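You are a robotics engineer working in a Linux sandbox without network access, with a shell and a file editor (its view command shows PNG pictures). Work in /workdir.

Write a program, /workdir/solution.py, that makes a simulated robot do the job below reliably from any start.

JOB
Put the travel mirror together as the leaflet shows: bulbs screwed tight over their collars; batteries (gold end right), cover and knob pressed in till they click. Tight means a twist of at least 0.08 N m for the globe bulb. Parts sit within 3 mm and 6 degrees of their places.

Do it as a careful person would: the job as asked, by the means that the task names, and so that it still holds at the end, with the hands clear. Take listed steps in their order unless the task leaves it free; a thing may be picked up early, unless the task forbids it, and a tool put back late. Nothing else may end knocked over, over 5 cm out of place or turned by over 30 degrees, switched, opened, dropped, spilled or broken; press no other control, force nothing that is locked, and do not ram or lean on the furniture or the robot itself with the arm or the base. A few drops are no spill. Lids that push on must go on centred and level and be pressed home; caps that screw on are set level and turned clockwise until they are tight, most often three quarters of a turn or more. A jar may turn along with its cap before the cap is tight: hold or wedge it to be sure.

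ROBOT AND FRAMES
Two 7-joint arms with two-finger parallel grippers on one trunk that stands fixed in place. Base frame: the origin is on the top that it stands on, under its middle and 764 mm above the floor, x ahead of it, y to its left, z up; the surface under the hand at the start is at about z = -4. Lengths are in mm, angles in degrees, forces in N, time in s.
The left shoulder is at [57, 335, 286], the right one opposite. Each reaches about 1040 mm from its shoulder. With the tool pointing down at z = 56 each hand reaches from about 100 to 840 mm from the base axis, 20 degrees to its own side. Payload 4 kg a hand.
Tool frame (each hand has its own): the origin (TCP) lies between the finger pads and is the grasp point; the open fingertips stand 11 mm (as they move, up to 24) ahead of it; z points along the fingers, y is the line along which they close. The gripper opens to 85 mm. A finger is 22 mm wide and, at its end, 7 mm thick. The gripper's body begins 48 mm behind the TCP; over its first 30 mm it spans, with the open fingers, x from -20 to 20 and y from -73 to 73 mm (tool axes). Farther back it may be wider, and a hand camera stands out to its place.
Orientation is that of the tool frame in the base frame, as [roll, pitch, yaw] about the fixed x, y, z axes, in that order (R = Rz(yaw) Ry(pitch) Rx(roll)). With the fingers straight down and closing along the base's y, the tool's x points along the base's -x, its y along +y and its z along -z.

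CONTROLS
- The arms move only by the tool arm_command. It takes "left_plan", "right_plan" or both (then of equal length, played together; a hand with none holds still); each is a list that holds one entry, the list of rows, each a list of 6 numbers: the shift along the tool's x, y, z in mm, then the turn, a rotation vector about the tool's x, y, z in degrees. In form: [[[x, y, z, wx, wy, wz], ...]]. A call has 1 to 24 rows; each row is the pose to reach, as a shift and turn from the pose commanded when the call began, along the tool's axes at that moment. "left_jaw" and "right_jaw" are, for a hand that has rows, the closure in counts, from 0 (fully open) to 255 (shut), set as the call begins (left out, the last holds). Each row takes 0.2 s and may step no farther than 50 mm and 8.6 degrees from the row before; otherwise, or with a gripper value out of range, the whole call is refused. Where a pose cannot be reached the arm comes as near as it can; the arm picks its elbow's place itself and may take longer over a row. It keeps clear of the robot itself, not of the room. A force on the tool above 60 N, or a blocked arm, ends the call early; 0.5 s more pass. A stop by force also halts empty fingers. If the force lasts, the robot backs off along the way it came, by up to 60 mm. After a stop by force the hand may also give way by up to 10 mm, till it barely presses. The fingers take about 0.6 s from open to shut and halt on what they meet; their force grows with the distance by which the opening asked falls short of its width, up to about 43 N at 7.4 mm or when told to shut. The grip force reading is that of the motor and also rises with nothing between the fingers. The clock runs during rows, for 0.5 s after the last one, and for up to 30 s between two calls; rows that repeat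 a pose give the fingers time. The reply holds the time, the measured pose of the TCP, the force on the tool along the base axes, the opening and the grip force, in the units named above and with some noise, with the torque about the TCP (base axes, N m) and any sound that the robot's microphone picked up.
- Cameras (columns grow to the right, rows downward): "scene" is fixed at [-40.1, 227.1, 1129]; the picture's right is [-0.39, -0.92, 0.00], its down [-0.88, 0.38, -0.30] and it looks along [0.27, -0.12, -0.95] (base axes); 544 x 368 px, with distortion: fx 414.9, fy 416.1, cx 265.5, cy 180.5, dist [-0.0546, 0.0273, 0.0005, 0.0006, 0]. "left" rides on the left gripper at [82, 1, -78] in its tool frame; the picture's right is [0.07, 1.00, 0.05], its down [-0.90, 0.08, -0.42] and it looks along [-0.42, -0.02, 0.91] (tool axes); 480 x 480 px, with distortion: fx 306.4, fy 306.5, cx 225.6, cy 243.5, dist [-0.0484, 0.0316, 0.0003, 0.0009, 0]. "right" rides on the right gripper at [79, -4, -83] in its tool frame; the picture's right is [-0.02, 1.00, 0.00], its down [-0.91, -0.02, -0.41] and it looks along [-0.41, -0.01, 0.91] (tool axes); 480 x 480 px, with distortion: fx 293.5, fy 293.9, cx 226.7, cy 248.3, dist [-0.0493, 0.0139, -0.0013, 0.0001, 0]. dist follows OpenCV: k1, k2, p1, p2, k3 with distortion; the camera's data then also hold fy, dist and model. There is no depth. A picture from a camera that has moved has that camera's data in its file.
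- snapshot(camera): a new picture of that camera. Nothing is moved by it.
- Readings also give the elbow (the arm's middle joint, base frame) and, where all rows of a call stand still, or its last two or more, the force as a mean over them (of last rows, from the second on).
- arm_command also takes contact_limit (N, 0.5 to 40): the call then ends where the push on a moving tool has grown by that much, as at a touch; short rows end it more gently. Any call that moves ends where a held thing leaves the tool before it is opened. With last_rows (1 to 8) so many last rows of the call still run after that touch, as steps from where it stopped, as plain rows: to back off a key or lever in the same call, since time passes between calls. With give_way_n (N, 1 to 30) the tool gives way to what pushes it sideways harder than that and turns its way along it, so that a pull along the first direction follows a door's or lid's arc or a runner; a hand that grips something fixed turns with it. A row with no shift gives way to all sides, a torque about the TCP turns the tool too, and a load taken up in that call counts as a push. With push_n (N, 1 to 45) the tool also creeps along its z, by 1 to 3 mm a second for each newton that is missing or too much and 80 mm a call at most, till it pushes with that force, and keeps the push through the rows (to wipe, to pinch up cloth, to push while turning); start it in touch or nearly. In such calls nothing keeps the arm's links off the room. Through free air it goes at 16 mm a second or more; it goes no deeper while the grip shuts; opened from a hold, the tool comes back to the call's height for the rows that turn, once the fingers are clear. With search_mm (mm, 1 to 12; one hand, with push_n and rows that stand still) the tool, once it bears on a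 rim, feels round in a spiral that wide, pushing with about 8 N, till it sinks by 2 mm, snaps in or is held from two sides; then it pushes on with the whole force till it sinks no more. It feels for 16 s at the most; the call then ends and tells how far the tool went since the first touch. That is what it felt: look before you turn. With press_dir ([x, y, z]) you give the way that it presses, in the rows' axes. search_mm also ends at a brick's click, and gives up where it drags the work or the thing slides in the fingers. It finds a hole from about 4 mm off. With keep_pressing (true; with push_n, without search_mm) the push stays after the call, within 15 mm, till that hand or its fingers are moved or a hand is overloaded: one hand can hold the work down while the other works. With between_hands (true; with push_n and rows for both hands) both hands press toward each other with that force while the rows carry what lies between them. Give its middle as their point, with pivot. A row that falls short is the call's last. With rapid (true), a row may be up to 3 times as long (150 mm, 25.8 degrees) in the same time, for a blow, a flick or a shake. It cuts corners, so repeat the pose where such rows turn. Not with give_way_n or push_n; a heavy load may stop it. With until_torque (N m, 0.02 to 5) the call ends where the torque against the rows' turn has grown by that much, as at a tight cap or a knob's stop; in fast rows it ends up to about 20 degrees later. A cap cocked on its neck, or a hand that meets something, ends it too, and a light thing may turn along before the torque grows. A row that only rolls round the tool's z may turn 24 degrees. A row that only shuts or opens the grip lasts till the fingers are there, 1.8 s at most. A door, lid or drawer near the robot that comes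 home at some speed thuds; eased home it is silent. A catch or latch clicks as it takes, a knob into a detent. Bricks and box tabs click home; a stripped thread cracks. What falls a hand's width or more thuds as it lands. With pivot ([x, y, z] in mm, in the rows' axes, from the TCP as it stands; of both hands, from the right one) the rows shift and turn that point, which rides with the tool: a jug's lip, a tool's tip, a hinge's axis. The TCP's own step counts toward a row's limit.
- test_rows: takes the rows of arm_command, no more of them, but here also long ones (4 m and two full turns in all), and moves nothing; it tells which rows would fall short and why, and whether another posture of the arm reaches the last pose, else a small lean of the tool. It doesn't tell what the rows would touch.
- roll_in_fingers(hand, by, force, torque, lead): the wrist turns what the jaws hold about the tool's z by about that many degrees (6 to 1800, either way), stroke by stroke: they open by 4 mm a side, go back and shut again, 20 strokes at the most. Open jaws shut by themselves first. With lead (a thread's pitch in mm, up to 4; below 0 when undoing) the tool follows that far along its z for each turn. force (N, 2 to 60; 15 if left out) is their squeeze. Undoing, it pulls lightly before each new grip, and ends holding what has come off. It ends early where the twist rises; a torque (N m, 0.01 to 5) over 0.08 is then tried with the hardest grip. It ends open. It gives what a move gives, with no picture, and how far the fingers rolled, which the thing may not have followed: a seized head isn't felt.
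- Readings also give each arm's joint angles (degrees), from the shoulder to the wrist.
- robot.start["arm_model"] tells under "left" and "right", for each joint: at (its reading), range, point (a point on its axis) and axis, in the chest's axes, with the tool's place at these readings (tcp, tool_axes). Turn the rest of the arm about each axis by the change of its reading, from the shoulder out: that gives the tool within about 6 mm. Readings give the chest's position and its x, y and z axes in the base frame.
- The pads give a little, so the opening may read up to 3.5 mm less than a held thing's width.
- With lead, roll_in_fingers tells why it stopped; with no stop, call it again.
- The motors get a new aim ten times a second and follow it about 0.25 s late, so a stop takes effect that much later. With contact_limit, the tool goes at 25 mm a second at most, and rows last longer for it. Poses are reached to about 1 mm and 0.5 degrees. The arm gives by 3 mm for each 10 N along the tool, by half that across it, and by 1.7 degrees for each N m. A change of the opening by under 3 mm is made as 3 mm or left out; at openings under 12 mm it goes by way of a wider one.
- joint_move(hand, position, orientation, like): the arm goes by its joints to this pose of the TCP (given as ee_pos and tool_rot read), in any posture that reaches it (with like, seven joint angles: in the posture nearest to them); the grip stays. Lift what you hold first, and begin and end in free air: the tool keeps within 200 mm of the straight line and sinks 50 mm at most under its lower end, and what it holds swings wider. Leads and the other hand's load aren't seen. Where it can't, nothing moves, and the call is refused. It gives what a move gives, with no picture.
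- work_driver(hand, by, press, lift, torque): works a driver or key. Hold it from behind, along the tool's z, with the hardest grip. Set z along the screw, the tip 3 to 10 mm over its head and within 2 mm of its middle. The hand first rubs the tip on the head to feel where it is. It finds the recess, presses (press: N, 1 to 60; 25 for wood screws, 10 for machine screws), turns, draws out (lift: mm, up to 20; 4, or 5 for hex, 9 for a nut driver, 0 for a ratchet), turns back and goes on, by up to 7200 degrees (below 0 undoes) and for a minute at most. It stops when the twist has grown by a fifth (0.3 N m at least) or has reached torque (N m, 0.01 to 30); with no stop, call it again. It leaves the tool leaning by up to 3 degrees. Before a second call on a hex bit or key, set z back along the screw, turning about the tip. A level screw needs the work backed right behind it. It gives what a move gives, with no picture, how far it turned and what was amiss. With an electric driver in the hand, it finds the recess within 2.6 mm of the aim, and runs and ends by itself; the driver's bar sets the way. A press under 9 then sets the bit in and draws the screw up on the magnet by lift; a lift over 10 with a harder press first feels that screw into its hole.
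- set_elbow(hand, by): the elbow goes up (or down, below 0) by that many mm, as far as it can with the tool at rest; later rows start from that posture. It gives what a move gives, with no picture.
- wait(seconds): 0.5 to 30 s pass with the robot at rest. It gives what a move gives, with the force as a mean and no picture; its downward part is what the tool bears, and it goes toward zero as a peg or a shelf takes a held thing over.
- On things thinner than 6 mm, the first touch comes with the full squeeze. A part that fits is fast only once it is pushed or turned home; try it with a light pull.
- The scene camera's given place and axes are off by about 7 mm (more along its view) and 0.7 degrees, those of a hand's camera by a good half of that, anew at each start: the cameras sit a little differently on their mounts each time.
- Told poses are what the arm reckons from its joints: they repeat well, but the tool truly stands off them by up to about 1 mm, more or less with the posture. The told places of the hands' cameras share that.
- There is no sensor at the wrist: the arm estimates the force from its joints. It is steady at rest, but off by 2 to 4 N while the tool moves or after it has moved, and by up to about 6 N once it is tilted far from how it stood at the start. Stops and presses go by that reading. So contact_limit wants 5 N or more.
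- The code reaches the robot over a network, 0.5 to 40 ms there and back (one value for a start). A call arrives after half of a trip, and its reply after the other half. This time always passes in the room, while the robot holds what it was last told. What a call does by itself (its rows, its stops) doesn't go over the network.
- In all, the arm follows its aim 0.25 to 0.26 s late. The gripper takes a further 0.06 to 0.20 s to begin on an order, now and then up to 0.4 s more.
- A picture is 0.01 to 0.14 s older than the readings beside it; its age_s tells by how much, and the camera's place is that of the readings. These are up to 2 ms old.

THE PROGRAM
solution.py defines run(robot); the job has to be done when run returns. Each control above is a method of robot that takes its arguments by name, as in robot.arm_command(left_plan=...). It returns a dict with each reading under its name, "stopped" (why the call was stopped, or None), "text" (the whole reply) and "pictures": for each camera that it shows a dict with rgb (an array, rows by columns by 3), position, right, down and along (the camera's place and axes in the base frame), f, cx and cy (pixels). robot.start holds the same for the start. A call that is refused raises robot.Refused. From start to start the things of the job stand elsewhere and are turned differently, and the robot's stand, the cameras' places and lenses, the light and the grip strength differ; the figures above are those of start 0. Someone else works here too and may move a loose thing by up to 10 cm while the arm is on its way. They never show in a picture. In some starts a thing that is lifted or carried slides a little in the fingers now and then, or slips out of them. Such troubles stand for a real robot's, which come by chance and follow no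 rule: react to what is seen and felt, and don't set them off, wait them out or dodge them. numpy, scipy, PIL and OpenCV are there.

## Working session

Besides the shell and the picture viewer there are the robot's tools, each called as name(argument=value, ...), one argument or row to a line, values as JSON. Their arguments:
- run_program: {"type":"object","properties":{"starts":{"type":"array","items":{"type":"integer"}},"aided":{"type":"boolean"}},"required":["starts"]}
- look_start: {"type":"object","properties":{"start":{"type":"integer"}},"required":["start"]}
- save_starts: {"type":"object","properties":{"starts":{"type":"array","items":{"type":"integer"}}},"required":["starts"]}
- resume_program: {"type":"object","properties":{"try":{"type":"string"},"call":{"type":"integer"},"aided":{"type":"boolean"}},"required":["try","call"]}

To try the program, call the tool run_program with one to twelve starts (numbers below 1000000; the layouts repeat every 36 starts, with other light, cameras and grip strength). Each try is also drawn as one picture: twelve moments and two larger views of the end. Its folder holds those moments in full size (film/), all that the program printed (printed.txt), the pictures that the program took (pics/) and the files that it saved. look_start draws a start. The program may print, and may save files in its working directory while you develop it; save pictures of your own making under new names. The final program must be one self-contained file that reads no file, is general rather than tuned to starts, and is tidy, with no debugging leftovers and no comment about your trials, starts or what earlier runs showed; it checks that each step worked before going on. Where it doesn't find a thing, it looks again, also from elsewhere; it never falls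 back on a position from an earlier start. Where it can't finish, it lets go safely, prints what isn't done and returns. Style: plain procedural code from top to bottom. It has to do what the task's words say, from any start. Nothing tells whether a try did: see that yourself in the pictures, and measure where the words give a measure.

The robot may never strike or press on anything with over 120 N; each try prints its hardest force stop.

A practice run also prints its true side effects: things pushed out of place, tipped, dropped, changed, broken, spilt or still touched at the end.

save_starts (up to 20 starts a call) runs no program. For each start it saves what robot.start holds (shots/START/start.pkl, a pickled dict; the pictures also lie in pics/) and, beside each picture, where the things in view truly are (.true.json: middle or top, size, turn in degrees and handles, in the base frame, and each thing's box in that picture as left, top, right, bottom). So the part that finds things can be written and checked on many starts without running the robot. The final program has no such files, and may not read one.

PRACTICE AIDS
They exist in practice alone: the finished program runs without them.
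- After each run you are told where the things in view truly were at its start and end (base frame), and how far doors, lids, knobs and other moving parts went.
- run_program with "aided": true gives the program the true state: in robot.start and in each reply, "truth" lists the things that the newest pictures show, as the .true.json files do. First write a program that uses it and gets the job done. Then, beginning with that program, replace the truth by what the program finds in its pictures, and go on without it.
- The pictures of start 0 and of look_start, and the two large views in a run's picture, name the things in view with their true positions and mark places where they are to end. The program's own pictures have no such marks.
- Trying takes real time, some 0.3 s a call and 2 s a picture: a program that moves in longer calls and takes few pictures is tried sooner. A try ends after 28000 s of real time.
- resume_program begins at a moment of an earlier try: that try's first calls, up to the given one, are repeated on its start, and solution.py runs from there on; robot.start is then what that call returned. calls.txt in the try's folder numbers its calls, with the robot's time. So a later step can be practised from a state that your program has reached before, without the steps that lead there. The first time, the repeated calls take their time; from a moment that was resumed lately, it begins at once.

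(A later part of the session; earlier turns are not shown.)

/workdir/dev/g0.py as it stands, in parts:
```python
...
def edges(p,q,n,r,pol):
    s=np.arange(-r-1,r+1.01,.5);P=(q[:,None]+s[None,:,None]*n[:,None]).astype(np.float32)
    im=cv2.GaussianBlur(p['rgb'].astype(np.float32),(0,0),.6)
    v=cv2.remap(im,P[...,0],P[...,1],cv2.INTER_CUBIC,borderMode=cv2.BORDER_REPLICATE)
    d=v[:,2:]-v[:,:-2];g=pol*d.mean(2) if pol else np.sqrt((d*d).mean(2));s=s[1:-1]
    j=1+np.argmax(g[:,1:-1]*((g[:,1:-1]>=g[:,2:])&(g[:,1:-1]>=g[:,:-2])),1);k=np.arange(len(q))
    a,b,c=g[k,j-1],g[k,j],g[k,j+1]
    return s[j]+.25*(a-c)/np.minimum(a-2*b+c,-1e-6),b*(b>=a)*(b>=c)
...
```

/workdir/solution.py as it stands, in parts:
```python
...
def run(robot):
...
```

```bash
mkdir -p /workdir/dev/src && cd /workdir/dev/src && cat > 10_head.py <<'E'
"""Puts the travel mirror together in the leaflet's order: batteries, cover, knob, collars, bulbs.

The mirror and the parts are found by fitting their outlines to the hand cameras' pictures.
Each part is measured before it is taken and again in the fingers, is set down by touch, and is
checked in its seat. Poses are 4 x 4 matrices in the base frame; units are mm, degrees and N.
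"""
from types import SimpleNamespace

import cv2
import numpy as np
from numpy.linalg import inv, norm
from scipy.spatial.transform import Rotation

X, Y, Z = np.eye(3)
DOWN = np.diag([1.0, -1.0, -1.0, 1.0])

# The robot.
HANDS = ("left", "right")
OUTWARD = {"left": 1, "right": -1}
UPPER_ARM, FOREARM, WRIST_TO_TCP = 420.8, 314.4, 309.5
FULL_OPENING = 85.0
STIFFNESS = 2.6  # N/mm along the tool

# The kit, at scale 1 and in the mirror's frame: from the middle of its top face, x points to the
# right (the gold ends' way) and y toward the leaflet. The scale is measured.
MAT_LEVEL, TABLE_LEVEL, TRAY_LEVEL = -22.0, -31.2, -3.8
MAT = (-435, 435, -158.4, 180)
FRAME = (-160, 160, -133.8, 135.8)
GLASS = (-90, 90, -74.3, 122.7)
TRAY = (-351.8, -213, -56.7, 148.7)
SOCKETS = [(x, y) for x in (-126, 126) for y in (99, 31, -37)]
CRADLES = [(-114.7 + 57.8 * i, -106) for i in range(4)]
SHAFT = (128, -106)
TRAY_HOLES = [(-282.4 + x, 46 + y) for x in (-37.5, 37.5) for y in (-75, 0, 75)]

# What the program knows at present; run() fills it.
S = SimpleNamespace()


# ---------------------------------------------------------------- geometry

def shift(offset):
    offset = np.asarray(offset, float)
    pose = np.zeros(offset.shape[:-1] + (4, 4)) + np.eye(4)
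    pose[..., :3, 3] = offset
    return pose


def turn(axis, degrees=1.0):
    vectors = np.multiply.outer(np.asarray(degrees, float), axis)
    matrices = Rotation.from_rotvec(vectors.reshape(-1, 3), degrees=True).as_matrix()
    pose = shift(0 * vectors)
    pose[..., :3, :3] = matrices.reshape(vectors.shape[:-1] + (3, 3))
    return pose


def turned(pose, rotation):
    """The pose turned about its own origin by a rotation that is given in base axes."""
    return shift(spot(pose)) @ rotation @ shift(-spot(pose)) @ pose


def raised(pose, height):
    return shift(np.multiply.outer(height, Z)) @ pose


def spot(pose):
    return pose[..., :3, 3]


def apply(pose, points):
    return points @ np.swapaxes(pose[..., :3, :3], -1, -2) + pose[..., None, :3, 3]


def combined(*stacks):
    """Every product of one pose from each stack."""
    poses = np.eye(4)[None]
    for stack in stacks:
        poses = (poses[:, None] @ np.reshape(stack, (1, -1, 4, 4))).reshape(-1, 4, 4)
    return poses


def turn_vector(pose):
    return Rotation.from_matrix(pose[..., :3, :3]).as_rotvec(degrees=True)


def unit(vectors):
    return vectors / (norm(vectors, axis=-1, keepdims=True) + 1e-9)


def dot(a, b):
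    return (a * b).sum(-1)


def acos(cosine):
    return np.degrees(np.arccos(np.clip(cosine, -1, 1)))


def atan2(y, x):
    return np.degrees(np.arctan2(y, x))


def swing(start, end):
    """The shortest turn that takes one direction to another."""
    return turn(unit(np.cross(start, end)), acos(dot(start, end)))


def box(x0, x1, y0, y1, z0, z1):
    return np.array([[x, y, z] for x in (x0, x1) for y in (y0, y1) for z in (z0, z1)], float)


def circle(radius, z, centre=(0, 0), count=36):
    angles = np.arange(count) * 2 * np.pi / count
    return np.c_[radius * np.cos(angles), radius * np.sin(angles), 0 * angles] + (*centre, z)


def lathe(profile, centre=(0, 0)):
    return np.concatenate([circle(radius, z, centre) for radius, z in profile])


def rectangle(x0, x1, y0, y1, z):
    corners = np.array([[x0, y0, z], [x1, y0, z], [x1, y1, z], [x0, y1, z]], float)
    return np.concatenate([np.linspace(a, b, int(norm(b - a) / 10) + 1, endpoint=False)
                           for a, b in zip(corners, np.roll(corners, -1, 0))])


def on_mirror(x, y, z):
    return S.mirror @ shift(S.scale * np.array([x, y, z]))


def on_kit(x, y, z):
    """Like on_mirror, but for the mat, tray and leaflet, which stay if the mirror slides."""
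    return S.kit @ shift(S.scale * np.array([x, y, z]))


def inside(area, frame, points):
    """How far the points lie inside an area of the kit; below 0 outside it."""
    x, y = np.moveaxis(apply(inv(frame), points)[..., :2] / S.scale, -1, 0)
    return np.min([x - area[0], area[1] - x, y - area[2], area[3] - y], axis=0)


def ground_level(points):
    """The height of the table, mat, tray or mirror under the points."""
    level = np.select([inside(FRAME, S.mirror, points) > 0, inside(TRAY, S.tray, points) > 0,
                       inside(MAT, S.kit, points) > 0], [0, TRAY_LEVEL, MAT_LEVEL], TABLE_LEVEL)
    return S.kit[2, 3] + S.scale * level


E
cat > 20_world.py <<'E'
# ---------------------------------------------------------------- obstacles

def block(frame, x0, x1, y0, y1, z0, z1):
    """An obstacle is a box with rounded upright edges: its pose, half sizes and edge radius."""
    low, high = S.scale * np.array([[x0, y0, z0], [x1, y1, z1]])
    return frame @ shift((low + high) / 2), (high - low) / 2, 0.0


def column(frame, radius, z0, z1):
    return frame @ shift(Z * (z0 + z1) / 2), np.array([0, 0, (z1 - z0) / 2]), radius


def part_obstacles(part):
    if part.kind == "cover":
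        return [block(part.pose, -119.3, 119.3, -14.3, 14.3, -9.7, 9.7)]
    frame = part.pose @ turn(Y, 90) if part.kind == "battery" else part.pose
    return [column(frame, *S.scale * np.array(step)) for step in KINDS[part.kind].steps]


def obstacles(skip=None):
    """Everything known that stands above the mat, but for one part."""
    found = [column(np.eye(4), 52, -20, 62), column(np.eye(4), 22, 0, 1200),
             (shift([-12, 0, 85]), np.array([40, 0, 30]), 28)]
    for shoulder in S.shoulder.values():
        foot = shift([*shoulder[:2], 0])
        found += [column(foot, 50, 0, 200), column(foot, 58, 200, 345), (foot, np.array([52, 52, 6]), 0)]
    if S.kit is None:
        return found
    found += [block(S.tray, *TRAY, MAT_LEVEL, TRAY_LEVEL), block(S.mirror, *FRAME, MAT_LEVEL, 0),
              block(on_kit(0, 207, TABLE_LEVEL) @ turn(X, 45), -232, 232, -3, 330, -10, 3),
              block(S.kit, -232, 232, 330, 440, TABLE_LEVEL, 95),
              column(on_mirror(*SHAFT, 0), 3, 0, 11)]
    found += [column(on_mirror(*socket, 0), 10.5, 0, 15.2) for socket in SOCKETS]
    found += [block(S.mirror, x + side - 6, x + side + 6, y - 10.75, y + 10.75, 0, 9.4)
              for x, y in CRADLES for side in (-23, 23)]
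    for part in S.parts:
        if part is not skip and part is not S.held:
            found += part_obstacles(part)
    return found


def distance(points, things):
    """From each point to the nearest of these obstacles; below 0 inside one."""
    flat = points.reshape(-1, 3)
    nearest = np.full(len(flat), 100.0)
    for frame, half, radius in things:
        local = (flat - spot(frame)) @ frame[:3, :3]
        across, along, up = (abs(local) - half).T
        side = np.hypot(np.maximum(across, 0), np.maximum(along, 0)) - radius
        side += np.minimum(np.maximum(across, along), 0)
        outer = np.hypot(np.maximum(side, 0), np.maximum(up, 0))
        nearest = np.minimum(nearest, outer + np.minimum(np.maximum(side, up), 0))
    return nearest.reshape(points.shape[:-1])


def fingertip(opening):
    """How far the fingertips stand ahead of the TCP."""
    return np.sqrt(57.15 ** 2 - (opening / 2 - 6) ** 2) - 32.85


def finger_points(opening, side):
    tip, pad = fingertip(opening), opening / 2
    profile = [(pad, tip), (pad + 7, tip), (pad + 13, tip - 8), (pad + 13, tip - 20),
               (pad + 16, tip - 32), (pad, tip - 37), (pad + 32, tip - 42)]
    return np.array([[x, side * y, z] for y, z in profile for x in (-11, 0, 11)])


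def hand_balls(opening):
    """Balls (x, y, z, radius) in the tool frame that cover the gripper, camera and wrist."""
    balls = [(0, 0, -96, 42), (0, 0, -135, 44), (0, 0, -175, 44), (0, 0, -215, 44), (0, 0, -265, 50),
             (0, 0, -310, 56), (84, 0, -97, 27), (55, 0, -105, 24), (-40, 0, -94, 26), (0, 0, -66, 22)]
    for side in (-1, 1):
        balls += [(60, side * 30, -148, 30), (0, side * 52, -72, 26), (0, side * 28, -66, 22),
                  (0, side * (opening / 2 + 19), fingertip(opening) - 52, 18)]
        balls += [(*point, 0) for point in finger_points(opening, side)]
    return np.array(balls, float)


def posture(hand, tools):
    """The joint angles for these tool poses with the elbow up, and how well they are in reach."""
    along = tools[..., :3, 2]
    wrist = spot(tools) - WRIST_TO_TCP * along
    arm = wrist - S.shoulder[hand]
    span, bearing, ahead = norm(arm, axis=-1), atan2(arm[..., 1], arm[..., 0]), unit(arm * (X + Y))
    j2 = acos(arm[..., 2] / span) - acos((UPPER_ARM ** 2 + span ** 2 - FOREARM ** 2) / (2 * UPPER_ARM * span))
    j4 = 180 - acos((UPPER_ARM ** 2 + FOREARM ** 2 - span ** 2) / (2 * UPPER_ARM * FOREARM))
    lean = np.radians(j2)[..., None]
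    elbow = S.shoulder[hand] + UPPER_ARM * (np.sin(lean) * ahead + np.cos(lean) * Z)
    forearm, across = unit(wrist - elbow), np.cross(Z, ahead)
    hinge = unit(np.cross(forearm, along))
    hinge = hinge * np.where(dot(hinge, across) < 0, -1, 1)[..., None]
    j5 = atan2(dot(np.cross(across, hinge), forearm), dot(across, hinge))
    j6 = atan2(dot(np.cross(forearm, along), hinge), dot(forearm, along))
    j7 = atan2(-dot(hinge, tools[..., :3, 0]), -dot(hinge, tools[..., :3, 1]))
    sign = OUTWARD[hand]
    joints = np.stack([-sign * bearing, j2, 0 * j2, j4, sign * j5, j6, sign * j7], -1)
    spare = np.min([span - 248, 729 - span, 2 * (108 - abs(j6)), 2 * (88 + sign * bearing),
                    2 * (165 - sign * bearing)], axis=0)
    return SimpleNamespace(joints=joints, spare=spare, elbow=elbow, wrist=wrist)


def robot_balls(hand, tools, opening):
    """The middles and radii of balls that cover the hand and arm at each tool pose."""
    balls, arm = hand_balls(opening), posture(hand, tools)
    links = [arm.elbow + share * (end - arm.elbow)
             for end in (arm.wrist, S.shoulder[hand]) for share in (0.1, 0.35, 0.6)]
    middles = np.concatenate([apply(tools, balls[:, :3]), np.stack(links, -2)], -2)
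    return middles, np.r_[balls[:, 3], np.full(len(links), 62.0)]


def pose_cost(hand, tools, opening, skip=None):
    """How awkward each tool pose is; infinite where it is out of reach or would touch something."""
    arm = posture(hand, tools)
    roll = abs(arm.joints[:, 6])
    cost = np.maximum(1 - arm.spare / 60, 0) * 3 + np.maximum(roll - 115, 0) / 15
    cost += (abs(arm.joints[:, 4]) / 60) ** 2
    possible = (arm.spare > 0) & (roll < 158) & (tools[:, 2, 2] < -0.2)
    cost[~possible] = np.inf
    if possible.any():
        middles, radii = robot_balls(hand, tools[possible], opening)
        room = (distance(middles, obstacles(skip)) - radii).min(1)
        doubt = (distance(middles, S.unknown) - radii).min(1)
        above = (middles[..., 2] - radii - ground_level(middles)).min(1)
        cost[possible] += np.where((room > 0.5) & (above > 0.5),
                                   np.maximum(8 - room, 0) / 2 + np.maximum(30 - doubt, 0) / 4, np.inf)
    return cost


E
cat > 30_arm.py <<'E'
# ---------------------------------------------------------------- moving the arms

def measured(hand):
    pose = shift(S.reply[hand + "_ee_pos"])
    pose[:3, :3] = Rotation.from_euler("xyz", S.reply[hand + "_tool_rot"], degrees=True).as_matrix()
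    return pose


def reading(hand, name):
    return np.asarray(S.reply[f"{hand}_{name}"], float)


def as_rows(start, poses):
    relative = inv(start) @ np.array(poses)
    turns = turn_vector(relative)
    for i in range(1, len(turns)):
        if norm(turns[i - 1]) > 120 and turns[i] @ turns[i - 1] < 0:
            turns[i] *= 1 - 360 / norm(turns[i])
    return [np.c_[spot(relative), turns].round(4).tolist()]


def steps_through(start, waypoints, step, angle):
    poses = []
    for goal in waypoints:
        offset, vector = spot(goal) - spot(start), turn_vector(inv(start) @ goal)
        count = int(max(norm(offset) / step, norm(vector) / angle)) + 1
        shares = np.arange(1, count + 1) / count
        poses += list(shift(np.outer(shares, offset)) @ start @ turn(vector, shares))
        start = goal
    return poses


def move(hand, *waypoints, opening=None, step=45.0, angle=8.4, rest=0, **options):
    """Goes straight from pose to pose. Returns why the robot stopped early, or None."""
    poses = steps_through(S.aim[hand], waypoints or [S.aim[hand]], step, angle)
    poses += poses[-1:] * rest
    if opening is not None:
        options[hand + "_jaw"] = int(round(255 * (1 - min(opening, FULL_OPENING) / FULL_OPENING)))
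    while poses:
        batch, poses = poses[:24], poses[24:]
        S.reply = S.robot.arm_command(**{hand + "_plan": as_rows(S.aim[hand], batch)}, **options)
        S.sounds += str(S.reply.get("heard") or "")
        stopped, short = S.reply["stopped"], "out of reach" in S.reply["text"]
        S.aim[hand] = measured(hand) if stopped or short else batch[-1]
        if "push_n" in options:
            S.aim[hand] = raised(measured(hand), -max(reading(hand, "force")[2], 0) / STIFFNESS)
        if S.held is not None and reading(hand, "opening") < 4:
            S.held = None
            raise RuntimeError("the part slipped out of the fingers")
        if stopped and "left the tool" in stopped:
            gaps = norm((np.array(batch) - S.aim[hand]) @ np.diag([100, 100, 100, 1]), axis=(1, 2))
            poses = steps_through(S.aim[hand], batch[gaps.argmin():], step, angle) + poses
        elif stopped or short:
            return stopped or "out of reach"
    return None


def free_move(hand, *waypoints, **options):
    """A move that should touch nothing."""
    stopped = move(hand, *waypoints, **options)
    if stopped:
        raise RuntimeError(f"the {hand} arm stopped: {stopped}")
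    goal = S.aim[hand]
    if norm(spot(measured(hand)) - spot(goal)) > 1.5:
        S.aim[hand] = shift(spot(measured(hand)) - spot(goal)) @ goal
        move(hand, goal, step=10)


def arc(hand, start, goal, height, inward, extra_turns):
    """Tool poses at one height from over the start to over the goal, round the arm's own base."""
    ends = []
    for tool in (start, goal):
        arm = posture(hand, tool).wrist - S.shoulder[hand]
        bearing = atan2(arm[1], arm[0])
        local = turn(Z, -bearing) @ tool
        roll = turn_vector(inv(swing(-Z, local[:3, 2]) @ DOWN) @ local)[2]
        ends.append(np.r_[bearing, norm(arm[:2]), roll, local[:3, 2]])
    ends[1][2] += 360 * extra_turns

    def pose_at(share):
        bearing, radius, roll, *along = ends[0] + share * (ends[1] - ends[0])
        tool = turn(Z, bearing) @ swing(-Z, unit(np.array(along))) @ DOWN @ turn(Z, roll)
        rise = height - WRIST_TO_TCP * tool[2, 2] - S.shoulder[hand][2]
        limits = np.sqrt(np.maximum(np.array([248, 729]) ** 2 - rise ** 2, 0))
        radius = max(radius - inward * np.sin(np.pi * share), min(radius, 330))
        wrist = S.shoulder[hand] + turn(Z, bearing)[:3, :3] @ [np.clip(radius, *limits), 0, rise]
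        return shift(wrist) @ tool @ shift(WRIST_TO_TCP * Z)

    coarse = np.array([pose_at(share) for share in np.linspace(0, 1, 9)])
    changes = inv(coarse[:-1]) @ coarse[1:]
    count = int(8 * max(norm(spot(changes), axis=1).max() / 43, norm(turn_vector(changes), axis=1).max() / 8))
    return np.array([pose_at(share) for share in np.linspace(0, 1, count + 2)])


def route(hand, goal, opening, extra_turns):
    """The lowest way to the goal that keeps the hand and what it holds clear of everything."""
    things = obstacles() + S.unknown
    lowest = max(S.aim[hand][2, 3], goal[2, 3])
    for height in lowest + np.array([0, 20, 45, 80, 130, 200, 280, 340]):
        for inward in (0, 100):
            tools = arc(hand, S.aim[hand], goal, height, inward, extra_turns)
            middles, radii = robot_balls(hand, tools, opening)
            room = (distance(middles, things) - radii).min()
            if S.held is not None:
                ends = S.scale * np.array(KINDS[S.held.kind].balls, float)
                room = min(room, (distance(apply(tools @ S.in_hand, ends[:, :3]), things) - ends[:, 3]).min())
            if room > 10 or len(tools) == 2 and norm(spot(goal - S.aim[hand])[:2]) < 8 or height > 340:
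                return tools
    return tools


def travel(hand, goal, opening=None, then=None):
    """Takes the hand up, across and down to the goal, in a posture that can go on to `then`."""
    if S.working not in (None, hand):
        park(S.working)
    S.working = hand
    widest = max(reading(hand, "opening"), opening or 0)
    onward = [goal] if then is None else [goal, then]
    joints = reading(hand, "joint angles")

    def final_roll(extra_turns):
        tools = arc(hand, S.aim[hand], goal, max(S.aim[hand][2, 3], goal[2, 3]), 0, extra_turns)
        rolls = np.unwrap(posture(hand, tools).joints[:, [4, 6]].sum(1), period=360)
        return abs(joints[4] + joints[6] + rolls[-1] - rolls[0] - posture(hand, goal).joints[4])

    for extra_turns in sorted((0, -1, 1), key=final_roll)[:2]:
        tools = route(hand, goal, widest, extra_turns)
        sample = [*tools[:-1:len(tools) // 20 + 1], tools[-1], *onward]
        if "fall short" not in S.robot.test_rows(**{hand + "_plan": as_rows(S.aim[hand], sample)})["text"]:
            free_move(hand, *tools, goal, opening=opening)
            return
    over = [arc(hand, tool, tool, 340, 0, 0)[0] for tool in (S.aim[hand], goal)]
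    move(hand, over[0], opening=opening)
    S.reply = S.robot.joint_move(
        hand=hand, position=spot(over[1]).tolist(), like=posture(hand, over[1]).joints.tolist(),
        orientation=Rotation.from_matrix(goal[:3, :3]).as_euler("xyz", degrees=True).tolist())
    S.aim[hand] = measured(hand)
    free_move(hand, goal)


def park(hand):
    """Swings the arm out to its own side, high above everything."""
    foot = shift([*S.shoulder[hand][:2], 0])
    travel(hand, foot @ turn(Z, 80 * OUTWARD[hand]) @ shift([400, 0, 345]) @ DOWN)
    S.working = None


E
cat > 40_vision.py <<'E'
# ---------------------------------------------------------------- pictures

def camera_pose(shot):
    pose = shift(shot["position"])
    pose[:3, :3] = np.c_[shot["right"], shot["down"], shot["along"]]
    return pose


def photograph(camera):
    shot = S.robot.snapshot(camera=camera)["pictures"][camera]
    picture = SimpleNamespace(
        camera=camera, told=camera_pose(shot), distortion=np.array(shot.get("dist", [0] * 5), float),
        focal=np.array([shot["f"], shot.get("fy", shot["f"])]), centre=np.array([shot["cx"], shot["cy"]]),
        rgb=cv2.GaussianBlur(np.asarray(shot["rgb"], np.float32), (0, 0), 0.7))
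    picture.clear = np.zeros(picture.rgb.shape[:2], np.uint8)
    picture.clear[5:-5, 5:-5] = 1
    if camera in HANDS:
        picture.tool = picture.told @ inv(S.mount[camera])
        picture.opening = float(reading(camera, "opening"))
        for side in (-1, 1):
            finger = finger_points(picture.opening, side)
            root = box(-19, 19, side * 12, side * 72, -62, -55)
            knuckle = finger[-6:] * [1.7, 1, 1]
            hide(picture, apply(picture.tool, finger))
            hide(picture, apply(picture.tool, np.r_[knuckle, root]))
    return picture


def viewpoint(picture):
    """Where the camera truly stood."""
    return picture.told @ S.eye[picture.camera]


def through_lens(picture, points):
    """The pixels of points that are given in the camera's frame."""
    depth = np.maximum(points[..., 2], np.hypot(points[..., 0], points[..., 1]) / 1.7 + 1e-6)
    x, y = points[..., 0] / depth, points[..., 1] / depth
    k1, k2, p1, p2, k3 = picture.distortion
    r2 = x * x + y * y
    gain = 1 + r2 * (k1 + r2 * (k2 + r2 * k3))
    bent = [x * gain + 2 * p1 * x * y + p2 * (r2 + 2 * x * x), y * gain + p1 * (r2 + 2 * y * y) + 2 * p2 * x * y]
    return np.stack(bent, -1) * picture.focal + picture.centre


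def project(picture, points):
    return through_lens(picture, apply(inv(viewpoint(picture)), points))


def sample(image, pixels, method=cv2.INTER_LINEAR):
    """The image's values at any array of pixel positions; 0 outside it."""
    flat = pixels.reshape(-1, 2).astype(np.float32)
    padded = np.pad(flat, ((0, 512 - len(flat) % 512), (0, 0))).reshape(-1, 512, 2)
    values = cv2.remap(image, padded, None, method).reshape(-1, *image.shape[2:])
    return values[:len(flat)].reshape(pixels.shape[:-1] + image.shape[2:])


def is_clear(picture, pixels):
    return sample(picture.clear, pixels, cv2.INTER_NEAREST) > 0


def hide(picture, points):
    """Marks the pixels that a convex body covers."""
    hull = cv2.convexHull(project(picture, points).round().astype(np.int32))
    cv2.fillConvexPoly(picture.clear, hull, 0)
    cv2.polylines(picture.clear, [hull], True, 0, 7)


def outline(picture, shape, placing):
    """Points along the edges that a shape shows, their normals in the picture and their shades.

    A shape is a list of pieces (points, shade, solid). A solid piece is a convex body, any other
    a flat face that looks up. Shade is 1 if it is lighter than its surroundings, -1 if darker
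    and 0 if that varies. `placing` takes the shape's frame to the camera's.
    """
    loops = []
    for points, shade, solid in shape:
        pixels = through_lens(picture, apply(placing, points))
        if not is_clear(picture, np.r_[pixels, [pixels.mean(0)]]).any():
            continue
        if solid:
            order = cv2.convexHull(pixels.astype(np.float32), returnPoints=False).ravel()
            loops.append((points[order], pixels[order], shade, solid))
        elif cv2.contourArea(pixels.astype(np.float32), True) < -20:
            loops.append((points[::-1], pixels[::-1], shade, solid))
    normals = [unit((np.roll(pixels, -1, 0) - pixels)[:, ::-1] * [1, -1]) for _, pixels, _, _ in loops]
    found = [np.zeros((0, 6))]
    for k, (points, pixels, shade, solid) in enumerate(loops):
        lengths = np.r_[0, np.cumsum(norm(np.roll(pixels, -1, 0) - pixels, axis=1))]
        along = np.interp(np.arange(1, lengths[-1], max(2, lengths[-1] / 250)), lengths, np.arange(len(lengths)))
        side, share = along.astype(int), (along % 1)[:, None]
        spots = points[side] * (1 - share) + np.roll(points, -1, 0)[side] * share
        at = through_lens(picture, apply(placing, spots))
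        shown = is_clear(picture, at)
        for other, (_, corners, _, other_solid) in enumerate(loops):
            if solid and other_solid and other != k:
                beyond = (at + 1.5 * normals[k][side]) @ normals[other].T - dot(corners, normals[other])
                shown &= beyond.max(1) > 1
        found.append(np.c_[spots, normals[k][side], np.full(len(side), shade)][shown])
    found = np.concatenate(found)
    return found[:, :3], found[:, 3:5], found[:, 5]


def nearest_edges(picture, pixels, normals, shades, reach):
    """Offset and strength of the best edge within reach along each normal."""
    offsets = np.arange(-reach - 1, reach + 1.01, 0.5)
    line = pixels[:, None] + offsets[:, None] * normals[:, None]
    beside = normals[:, None, ::-1] * [1, -1]
    profile = sum(sample(picture.rgb, line + side * beside, cv2.INTER_CUBIC) for side in (-1, 0, 1)) / 3
    change = profile[:, 2:] - profile[:, :-2]
    slope = np.where(shades[:, None] == 0, np.sqrt((change ** 2).mean(2)), shades[:, None] * change.mean(2))
    before, here, after, offsets = slope[:, :-2], slope[:, 1:-1], slope[:, 2:], offsets[2:-2]
    peaks = np.maximum(here, 0) * (here >= before) * (here >= after)
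    best = np.arange(len(pixels)), np.argmax(peaks / (1 + 2 * (offsets / reach) ** 2), axis=1)
    curve = np.minimum(before - 2 * here + after, -1e-6)
    return offsets[best[1]] + 0.25 * ((before - after) / curve)[best], peaks[best]


def fit(views, spreads, reaches):
    """Finds the parameters, starting from 0, that lay the shapes' outlines on the pictures' edges.

    A view is (picture, shape, placing), with placing a function of the parameters. Returns the
    parameters and, for each view, the share of the outline that lies on an edge.
    """
    spreads = np.r_[spreads, 0.3]  # the last parameter is the glare that widens light things
    values, shares = np.zeros(len(spreads)), np.zeros(len(views))
    for reach in reaches:
        misses, slopes, strengths, owners = [], [], [], []
        for k, (picture, shape, placing) in enumerate(views):
            points, normals, shades = outline(picture, shape, placing(values))
            if len(points) < 12:
                continue
            placings = np.array([placing(values + nudge) for nudge in np.diag(spreads * 1e-3)])
            pixels = through_lens(picture, apply(placings, points))
            offsets, strength = nearest_edges(picture, pixels[-1], normals, shades, reach)
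            misses.append(offsets - shades * values[-1])
            slopes.append(np.c_[dot(pixels[:-1] - pixels[-1], normals).T / 1e-3, shades * spreads[-1]])
            strengths.append(strength)
            owners.append(np.full(len(points), k))
        if not misses:
            return values, 0 * shares
        miss, slope, strength, owner = map(np.concatenate, (misses, slopes, strengths, owners))
        change = np.zeros(len(values))
        for width in np.geomspace(reach, reach / 6, 8):
            weight = np.clip(strength / 6 - 0.3, 0, 1) / (1 + ((miss - slope @ change) / width) ** 2)
            change = np.linalg.solve(slope.T @ (slope * weight[:, None]) + np.eye(len(values)),
                                     slope.T @ (weight * miss) - values / spreads)
        values = values + change * spreads
        on_edge = (abs(miss - slope @ change) < 0.9) & (strength > 2.5)
        shares = np.array([on_edge[owner == k].sum() / max((owner == k).sum(), 1) for k in range(len(views))])
    return values, shares


E
```

```text
(no output)
```

```bash
cd /workdir/dev/src && cat > 15_kinds.py <<'E'
# ---------------------------------------------------------------- the parts

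# A part's frame lies in its middle (a bulb's in its globe), with the axes of the mirror when it
# is fitted. width: across the grip; shape: see outline(); steps: cylinders (radius, from, to) and
# balls (x, y, z, radius) that cover it; seats: where it belongs on the mirror.
GLOBE = [(20 * np.cos(a), 20 * np.sin(a)) for a in np.radians(np.arange(-85, 86, 10))]
KINDS = {
    "battery": SimpleNamespace(
        width=14.0, seats=[(*cradle, 7.0) for cradle in CRADLES],
        shape=[(lathe([(7, -25), (7, 25)])[:, ::-1], 0, True)],
        steps=[(7, -25, 25)], balls=[(x, 0, 0, 8) for x in (-20, 0, 20)]),
    "cover": SimpleNamespace(
        width=28.6, seats=[(-28, -106, 9.7)],
        shape=[(rectangle(-119.3, 119.3, -14.3, 14.3, 9.7), 1, False)],
        steps=[], balls=[(x, 0, 0, 16) for x in range(-110, 111, 20)]),
    "knob": SimpleNamespace(
        width=25.0, seats=[(*SHAFT, 8.3)],
        shape=[(lathe([(12.5, -8.3), (12.5, 8.3)]), 0, True), (circle(12.5, 8.3), 0, False)],
        steps=[(12.5, -8.3, 8.3)], balls=[(0, 0, 0, 14)]),
    "collar": SimpleNamespace(
        width=34.0, seats=[(*socket, 7.8) for socket in SOCKETS],
        shape=[(lathe([(17, -7.8), (17, 7.8)]), 0, True), (circle(17, 7.8), 0, False),
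               (circle(11.1, 7.8), 0, False)],
        steps=[(17, -7.8, 7.8)], balls=[(0, 0, 0, 17)]),
    "bulb": SimpleNamespace(
        width=40.0, seats=[(*socket, 37.2) for socket in SOCKETS],
        shape=[(lathe(GLOBE), 0, True), (lathe([(12.5, -22), (12.5, -14)]), 0, True),
               (lathe([(3, -36), (5.8, -33), (5.8, -21)]), 0, True)],
        steps=[(20, -10, 10), (17, -16, 16), (12.5, -22, 20), (6, -36, -22)],
        balls=[(0, 0, 0, 20), (0, 0, -28, 9)]),
}


def scaled(pose):
    return pose @ np.diag([S.scale, S.scale, S.scale, 1])


E
cat > 50_mirror.py <<'E'
# ---------------------------------------------------------------- finding the mirror

def mirror_shape(with_frame):
    shape = [(lathe([(10.5, 0), (10.5, 15.2)], socket), -1, True) for socket in SOCKETS]
    for x, y in CRADLES:
        shape += [(box(x + side * 12, x + side * 29, y - 10.75, y + 10.75, 0, 9.4), -1, True) for side in (-1, 1)]
        shape += [(box(x - 13, x + 13, y - 7.3, y + 7.3, 0, 1), -1, True)]
    if with_frame:
        shape += [(rectangle(*FRAME, -1.8), 1, False), (rectangle(*GLASS, 2.5), -1, False)]
    return shape


def plan_view(picture, middle, half, step):
    """The picture laid on a level square: its points, their colours and whether they are seen."""
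    ticks = np.arange(-half, half + 0.1, step)
    points = middle + ticks[None, :, None] * X + ticks[:, None, None] * Y
    pixels = project(picture, points)
    return points, sample(picture.rgb, pixels), is_clear(picture, pixels)


def mirror_guesses(picture, middle, half, step):
    """Poses at which the picture is most like a white frame with dark fittings, the best first."""
    points, colours, seen = plan_view(picture, middle, half, step)
    light = np.log(colours.min(2) + 20)
    light = np.where(seen, light - np.median(light[seen]), 0).astype(np.float32)
    ticks = np.arange(-(240 // step), 240 // step + 1) * step
    grid = (ticks[None, :, None] * X + ticks[:, None, None] * Y) / S.scale
    guesses = []
    for yaw in range(0, 360, 3):
        x, y, _ = np.moveaxis(apply(turn(Z, -yaw), grid), -1, 0)
        beyond = np.maximum(abs(x) - FRAME[1], abs(y - 1) - 135)
        socket = np.min([np.hypot(x - a, y - b) for a, b in SOCKETS], axis=0) - 10
        cradle = np.maximum(abs(x + 28) - 116, abs(y + 106) - 8)
        white = (beyond < -2) & (socket > 4) & (cradle > 6) & (np.maximum(abs(x) - 94, abs(y - 24) - 102) > 0)
        pairs = [(socket < 0, white & (socket < 16)), (cradle < 0, white & (cradle < 18)),
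                 (abs(beyond - 10) < 8, white & (beyond > -16))]
        contrasts = [cv2.filter2D(light, -1, bright / bright.sum() - dark / dark.sum()) for dark, bright in pairs]
        score = np.prod(np.maximum(contrasts, 0), axis=0)
        guesses.append((score.max(), shift(points.reshape(-1, 3)[score.argmax()]) @ turn(Z, yaw)))
    return [pose for _, pose in sorted(guesses, key=lambda guess: -guess[0])]


def views_of(hand, point, span):
    """Tool poses from which the hand's camera has the point in its clear part, and their costs."""
    leans = np.r_[np.eye(4)[None], turn(circle(1, 0, count=8), [18, 34, 50]).reshape(-1, 4, 4)]
    cameras = combined(shift(point), leans, turn(Z, np.arange(0, 360, 30)), shift(Z * span) @ DOWN @ turn(X, -9))
    tools = cameras @ inv(S.mount[hand])
    slant = acos((cameras[:, 2, 3] - point[2]) / span)
    cost = pose_cost(hand, tools, FULL_OPENING) + slant / 8
    middles, radii = robot_balls(hand, tools, FULL_OPENING)
    cost[(distance(middles, obstacles() + S.unknown) - radii).min(1) < 25] = np.inf
    return tools, cost + 20 * hidden(np.broadcast_to(point, (len(tools), 3)), spot(cameras))


def hidden(points, eyes):
    """Whether something tall stands between each point and its eye."""
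    way = points[..., None, :] + unit(eyes - points)[..., None, :] * np.arange(70, 300, 6)[:, None]
    tall = [thing for thing in obstacles() if norm(thing[1]) > 45]
    return (distance(way, tall) < 4).any(-1)


def look_at(point, span, hands=HANDS, roll=None, not_from=()):
    """Takes a picture of the point from about that far away, with the hand that suits best."""
    choices = []
    for hand in hands:
        tools, cost = views_of(hand, point, span)
        wanted = reading(hand, "joint angles")[6] if roll is None else roll
        cost += abs(posture(hand, tools).joints[:, 6] - wanted) / (120 if roll is None else 12)
        cost += 1.5 * (hand != S.working)
        for picture in not_from:
            cost += 12 * np.maximum(1 - norm(spot(tools @ S.mount[hand] - picture.told), axis=1) / (0.4 * span), 0)
        choices += [(cost[i], hand, tools[i]) for i in np.argsort(cost)[:3] if np.isfinite(cost[i])]
    for _, hand, tool in sorted(choices, key=lambda choice: choice[0]):
        try:
            travel(hand, tool, FULL_OPENING)
        except (RuntimeError, S.robot.Refused) as trouble:
            print("Taking another viewpoint:", trouble)
            continue
        return photograph(hand)
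    raise RuntimeError("no hand can look at that place")


def calibrate(hand, pictures):
    """Fits the mirror's pose and scale together with how the camera sits on the hand."""
    pads = [(box(-11, 8.4, side * 42.65, side * 51, -26, 10.75), -1, True) for side in (-1, 1)]

    def eye(values):
        return shift(values[:3]) @ turn(values[3:6])

    def mirror(values):
        return S.mirror @ shift(values[6:9]) @ turn(Z, values[9])

    def mirror_view(picture, k, with_frame):
        def placing(values):
            size = np.diag([*[S.scale + values[10]] * 3, 1])
            return inv(picture.told @ eye(values)) @ shift(values[11 + 3 * k:14 + 3 * k]) @ mirror(values) @ size
        return picture, mirror_shape(with_frame), placing

    views = [mirror_view(picture, k, False) for k, picture in enumerate(pictures)]
    spreads = np.r_[[4] * 3, [0.5] * 3, [10] * 3, 3, 0.04, [0.05] * 3 * len(pictures)]
    values, shares = fit(views, spreads, (9, 7, 5, 3, 2, 2))
    log("calibrate", hand, values, shares)  #dev
    if np.median(shares) < 0.5:
        return False
    S.eye[hand], S.mirror, S.scale = eye(values), mirror(values), S.scale + values[10]
    S.kit = S.tray = S.mirror
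    return True


def settle_on_mirror(picture, guess):
    """The mirror's pose near a rough guess, and the share of its outline that the picture confirms."""
    def mirror(values):
        return guess @ shift(values[:3]) @ turn(Z, values[3])

    view = picture, mirror_shape(True), lambda values: inv(viewpoint(picture)) @ scaled(mirror(values))
    values, shares = fit([view], [10, 10, 10, 3], (12, 9, 6, 4, 3))
    log("settle", values, shares)  #dev
    return mirror(values), shares[0]


def mark_unknown(overview):
    """Counts large dark things and all that lies well away from the kit as tall obstacles."""
    S.unknown = [block(S.kit, *area, TABLE_LEVEL, 250) for area in
                 ((-1500, -600, -900, 900), (660, 1500, -900, 900))]
    points, colours, seen = plan_view(overview, spot(on_kit(0, 0, TABLE_LEVEL)), 900, 5)
    table = seen & (abs(inside(MAT, S.kit, points) + 60) < 50)
    dark = seen & (colours.max(2) < 0.45 * np.median(colours.max(2)[table])) & (inside(MAT, S.kit, points) < -10)
    dark = cv2.morphologyEx(dark.astype(np.uint8), cv2.MORPH_CLOSE, np.ones((5, 5), np.uint8))
    cores = cv2.morphologyEx(dark, cv2.MORPH_OPEN, cv2.getStructuringElement(cv2.MORPH_ELLIPSE, (31, 31)))
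    dark &= cv2.dilate(cores, cv2.getStructuringElement(cv2.MORPH_ELLIPSE, (15, 15)))
    S.dark = points, dark  #dev
    for contour in cv2.findContours(cv2.erode(dark, np.ones((7, 7), np.uint8)), cv2.RETR_LIST, cv2.CHAIN_APPROX_NONE)[0]:
        rim = points[contour[::6, 0, 1], contour[::6, 0, 0]]
        S.unknown += [column(shift(point), 22, 0, 265) for point in rim[inside(MAT, S.kit, rim) > -230]]


def find_mirror():
    """Finds the mirror from above, then measures it with both hands' cameras."""
    overview = photograph("scene")
    tried = []
    for guess in mirror_guesses(overview, np.array([400, 0, 26.0]), 700, 4):
        if len(tried) == 5 or any(norm(spot(guess - other)) < 120 for other in tried):
            continue
        tried.append(guess)
        S.kit = S.tray = S.mirror = guess
        mark_unknown(overview)
        picture = look_at(spot(guess), 420)
        S.mirror, share = settle_on_mirror(picture, mirror_guesses(picture, spot(guess), 300, 3)[0])
        if share > 0.45:
            break
    else:
        raise RuntimeError("the mirror was not found")
    S.kit = S.tray = S.mirror
    return overview


def survey(overview):
    """Lets each hand look at the mirror from several sides and at its half of the table."""
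    places = [spot(on_kit(x, y, MAT_LEVEL)) for x, y in ((-130, -215), (-390, -180), (-390, 120), (-130, 130),
                                                       (130, 130), (390, 120), (390, -180), (130, -215))]
    pictures = []
    for hand in sorted(HANDS, key=lambda hand: hand != S.working):
        for span in (300, 350):
            shots = [look_at(spot(on_mirror(0, -10, 0)), span, [hand], roll) for roll in (-110, 110, 0)]
            if calibrate(hand, shots):
                break
        else:
            raise RuntimeError(f"the {hand} camera does not show the mirror clearly")
        for place in places:
            costs = {other: views_of(other, place, 340)[1].min() + norm(place - S.shoulder[other]) / 1000
                     for other in HANDS}
            if min(costs, key=costs.get) == hand:
                pictures.append(look_at(place, 340, [hand]))
    return pictures


E
cat > 90_job.py <<'E'
# ---------------------------------------------------------------- the job

def begin(robot):
    vars(S).update(
        robot=robot, reply=robot.start, sounds="", working=None, held=None, in_hand=None, parts=[],
        kit=None, tray=None, mirror=None, scale=0.96, unknown=[],
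        eye={camera: np.eye(4) for camera in (*HANDS, "scene")}, aim={}, mount={}, shoulder={})
    for hand in HANDS:
        axis = robot.start["arm_model"][hand]["point"][0]
        S.shoulder[hand] = np.array([axis[0], axis[1], 0]) + robot.start["chest position"]
        S.aim[hand] = measured(hand)
        S.mount[hand] = inv(S.aim[hand]) @ camera_pose(robot.start["pictures"][hand])


def run(robot):
    robot = recorder(robot)  #dev
    begin(robot)
    for hand in sorted(HANDS, key=lambda hand: -OUTWARD[hand] * S.aim[hand][1, 3]):
        park(hand)
    overview = find_mirror()
    pictures = survey(overview)
    dump("survey", pictures=pictures)  #dev
E
cat > 95_dev.py <<'E'


import pickle, time, copy
np.set_printoptions(precision=2, suppress=True, linewidth=250)
DEV = SimpleNamespace(file=None, calls=0, pics=[], t0=time.time())


def log(*a):
    line = ' '.join(' '.join(f'{x:.2f}' if isinstance(x, float) else str(x) for x in a).split())
    if DEV.file: DEV.file.write(line + '\n')
    elif getattr(DEV, 'echo', 0): __import__('builtins').print(line)


def print(*a):
    log('PRINT', *a)
    __import__('builtins').print(*a)


def dump(name, **extra):
    def light(v):
        if isinstance(v, SimpleNamespace) and hasattr(v, 'rgb'): return ('pic', v.number)
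        if isinstance(v, list) and v and isinstance(v[0], SimpleNamespace) and hasattr(v[0], 'rgb'): return [light(x) for x in v]
        return v
    if DEV.file:
        pickle.dump({k: light(v) for k, v in {**vars(S), **extra}.items() if k != 'robot'}, open(f'st_{name}.pkl', 'wb'))


_photograph = photograph


def photograph(camera):
    p = _photograph(camera)
    p.number = DEV.calls
    if DEV.file:
        state = {k: v for k, v in vars(S).items() if k not in ('robot', 'unknown', 'dark', 'pictures')}
        state['reply'] = {k: v for k, v in S.reply.items() if k not in ('pictures', 'text')}
        pickle.dump((p.number, camera, state, DEV.truth), DEV.rec); DEV.rec.flush()
    return p


def recorder(robot):
    DEV.file = open('log.txt', 'w', buffering=1)
    DEV.rec = open('rec.pkl', 'wb')

    def wrap(name):
        def call(**kw):
            try:
                r = getattr(robot, name)(**kw)
            except robot.Refused as e:
                DEV.calls += 1
                log(f'#{DEV.calls}', name, 'REFUSED', e)
                raise
            DEV.calls += 1
            if name == 'snapshot':
                DEV.truth = r.get('truth')
                log(f'#{DEV.calls} snapshot', kw['camera'])
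            elif name == 'test_rows':
                if 'fall short' in r['text']: log(f'#{DEV.calls} test', r['text'][:260])
            else:
                h = kw.get('hand') or ('left' if 'left_plan' in kw else 'right' if 'right_plan' in kw else S.working or 'left')
                extra = [l[:170] for l in r['text'].split('\n') if not l.startswith(('t:', 'left_', 'right_', 'chest', 'stopped', 'truth')) and 'joints allow' not in l]
                opts = {k.replace(h + '_', ''): (len(v[0]) if k.endswith('plan') else np.round(v, 1).tolist()) for k, v in kw.items() if k not in ('hand',)}
                log(f'#{DEV.calls} t{r["t"]:.0f}', name[:3], h[0], ','.join(f'{k[:4]}={v}' for k, v in opts.items()), 'p', r[h + '_ee_pos'], 'F', np.round(r[h + '_force']).astype(int),
                    'Tz', r[h + '_torque'][2], 'op', f'{r[h + "_opening"]:.1f}/{r[h + "_grip_force"]:.0f}', 'j', np.round(r[h + '_joint angles']).astype(int), (r['stopped'] or '')[:150], *extra)
            return r
        return call
    names = 'arm_command snapshot test_rows joint_move roll_in_fingers set_elbow wait'.split()
    return SimpleNamespace(start=robot.start, Refused=robot.Refused, **{n: wrap(n) for n in names})
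E
cd /workdir && cat > dev/build.py <<'E'
import glob,sys,re
final='final' in sys.argv
extra=[a for a in sys.argv[1:] if a.endswith('.py')]
src=''.join(open(f).read() for f in sorted(glob.glob('/workdir/dev/src/*.py')) if not(final and 'dev.py' in f))
if final: src=''.join(l for l in src.splitlines(True) if not l.rstrip().endswith('#dev')).rstrip()+'\n'
else: open('/workdir/dev/sol.py','w').write(src)
if 'lib' not in sys.argv: open('/workdir/solution.py','w').write(src+''.join(open(f).read() for f in extra))
compile(src,'s','exec'); print(len(src.splitlines()),'lines')
E
python3 dev/build.py && cat > dev/t8.py <<'E'
import sys,glob,json; sys.path.insert(0,'/workdir/dev')
from sol import *
for s in list(range(36)):
    st=pickle.load(open(f'shots/{s}/start.pkl','rb'))
    begin(SimpleNamespace(start=st,snapshot=lambda camera:st))
    m=[t for t in json.load(open(glob.glob(f'shots/{s}/pics/*scene.true.json')[0]))['things'] if 'mirror' in t['name']][0]
    t=time.time();p=photograph('scene');g=mirror_guesses(p,np.array([400,0,26.]),700,4)[0]
    S.kit=S.tray=S.mirror=g; t1=time.time(); mark_unknown(p)
    c=[views_of(h,spot(g),420)[1].min() for h in HANDS]
    print(s,(spot(g)-m['centre'])[:2],round((atan2(g[1,0],g[0,0])-m['yaw']+180)%360-180),len(S.unknown),np.array(c),'%.1f %.1f'%(t1-t,time.time()-t1), posture('left',S.aim['left']).joints.round() if s<2 else '',posture('right',S.aim['right']).joints.round() if s<2 else '')
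E
python3 dev/t8.py
```

```text
877 lines
0 [ 20. -18.] 2 15 [0. 0.] 1.4 0.1 [  7.  15.   0.  94.   0.  71. 173.] [ 30.  20.   0.  84.   0.  76. 150.]
1 [9. 2.] 1 10 [0. 0.] 1.4 0.1 [ 26.  16.   0.  90.  -0.  74. 154.] [ 13.   3.   0.  95.  -0.  83. 167.]
2 [ 5. -1.] -1 2 [0.   0.01] 1.4 0.1  
3 [ 13. -10.] 0 2 [0.01 0.01] 1.4 0.1  
4 [-2. -5.] 1 9 [0. 0.] 1.4 0.1  
5 [7. 6.] 1 2 [0.01 0.01] 1.4 0.1  
6 [ 22. -21.] 0 2 [0.   0.03] 1.4 0.1  
7 [-7.  4.] -1 2 [0.02 0.06] 1.4 0.1  
8 [12.  3.] 2 2 [0. 0.] 1.4 0.1  
9 [14. -3.] 0 15 [2.3  0.01] 1.4 0.1  
10 [18. 25.] 0 10 [0.01 0.02] 1.5 0.1  
11 [-5. 17.] 0 2 [0.   0.03] 1.4 0.1  
12 [14. 21.] 1 2 [0.   0.05] 1.4 0.1  
13 [12.  1.] 1 2 [0. 0.] 1.5 0.1  
14 [-4. 20.] 0 2 [0.   0.01] 1.4 0.1  
15 [-5.  4.] 0 7 [0.01 0.  ] 1.4 0.1  
16 [-3.  5.] 0 2 [0.   0.03] 1.5 0.1  
17 [-4.  8.] 1 2 [0. 0.] 1.5 0.1  
18 [ 5. -6.] -1 2 [0.   0.06] 1.5 0.1  
19 [-5.  3.] 0 2 [0.   0.01] 1.5 0.1  
20 [ -1. -12.] 0 2 [0.01 0.02] 1.5 0.1  
21 [-5.  0.] -1 2 [0.01 0.  ] 1.5 0.1  
22 [-6. 20.] -1 6 [0. 0.] 1.4 0.1  
23 [5. 1.] 0 2 [0.01 0.  ] 1.4 0.1  
24 [0. 2.] 1 4 [0.01 0.  ] 1.4 0.1  
25 [-3. -3.] 0 2 [0.01 0.01] 1.4 0.1  
26 [13.  0.] 1 2 [0. 0.] 1.4 0.1  
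27 [  6. -13.] 0 2 [0.01 0.  ] 1.4 0.1  
28 [-6.  4.] -2 2 [0.01 0.  ] 1.4 0.1  
29 [-1. -2.] 0 17 [0.   0.05] 1.4 0.1  
30 [20. 37.] 0 2 [0.01 0.24] 1.4 0.1  
31 [2. 4.] -1 2 [0. 0.] 1.4 0.1  
32 [-12.  -4.] 1 16 [0.01 0.01] 1.4 0.1  
33 [ 3. 17.] 0 2 [0.01 0.04] 1.4 0.1  
34 [ 1. 17.] 1 2 [0.01 0.01] 1.4 0.1  
35 [ 2. 15.] 1 2 [0. 0.] 1.4 0.1  
```

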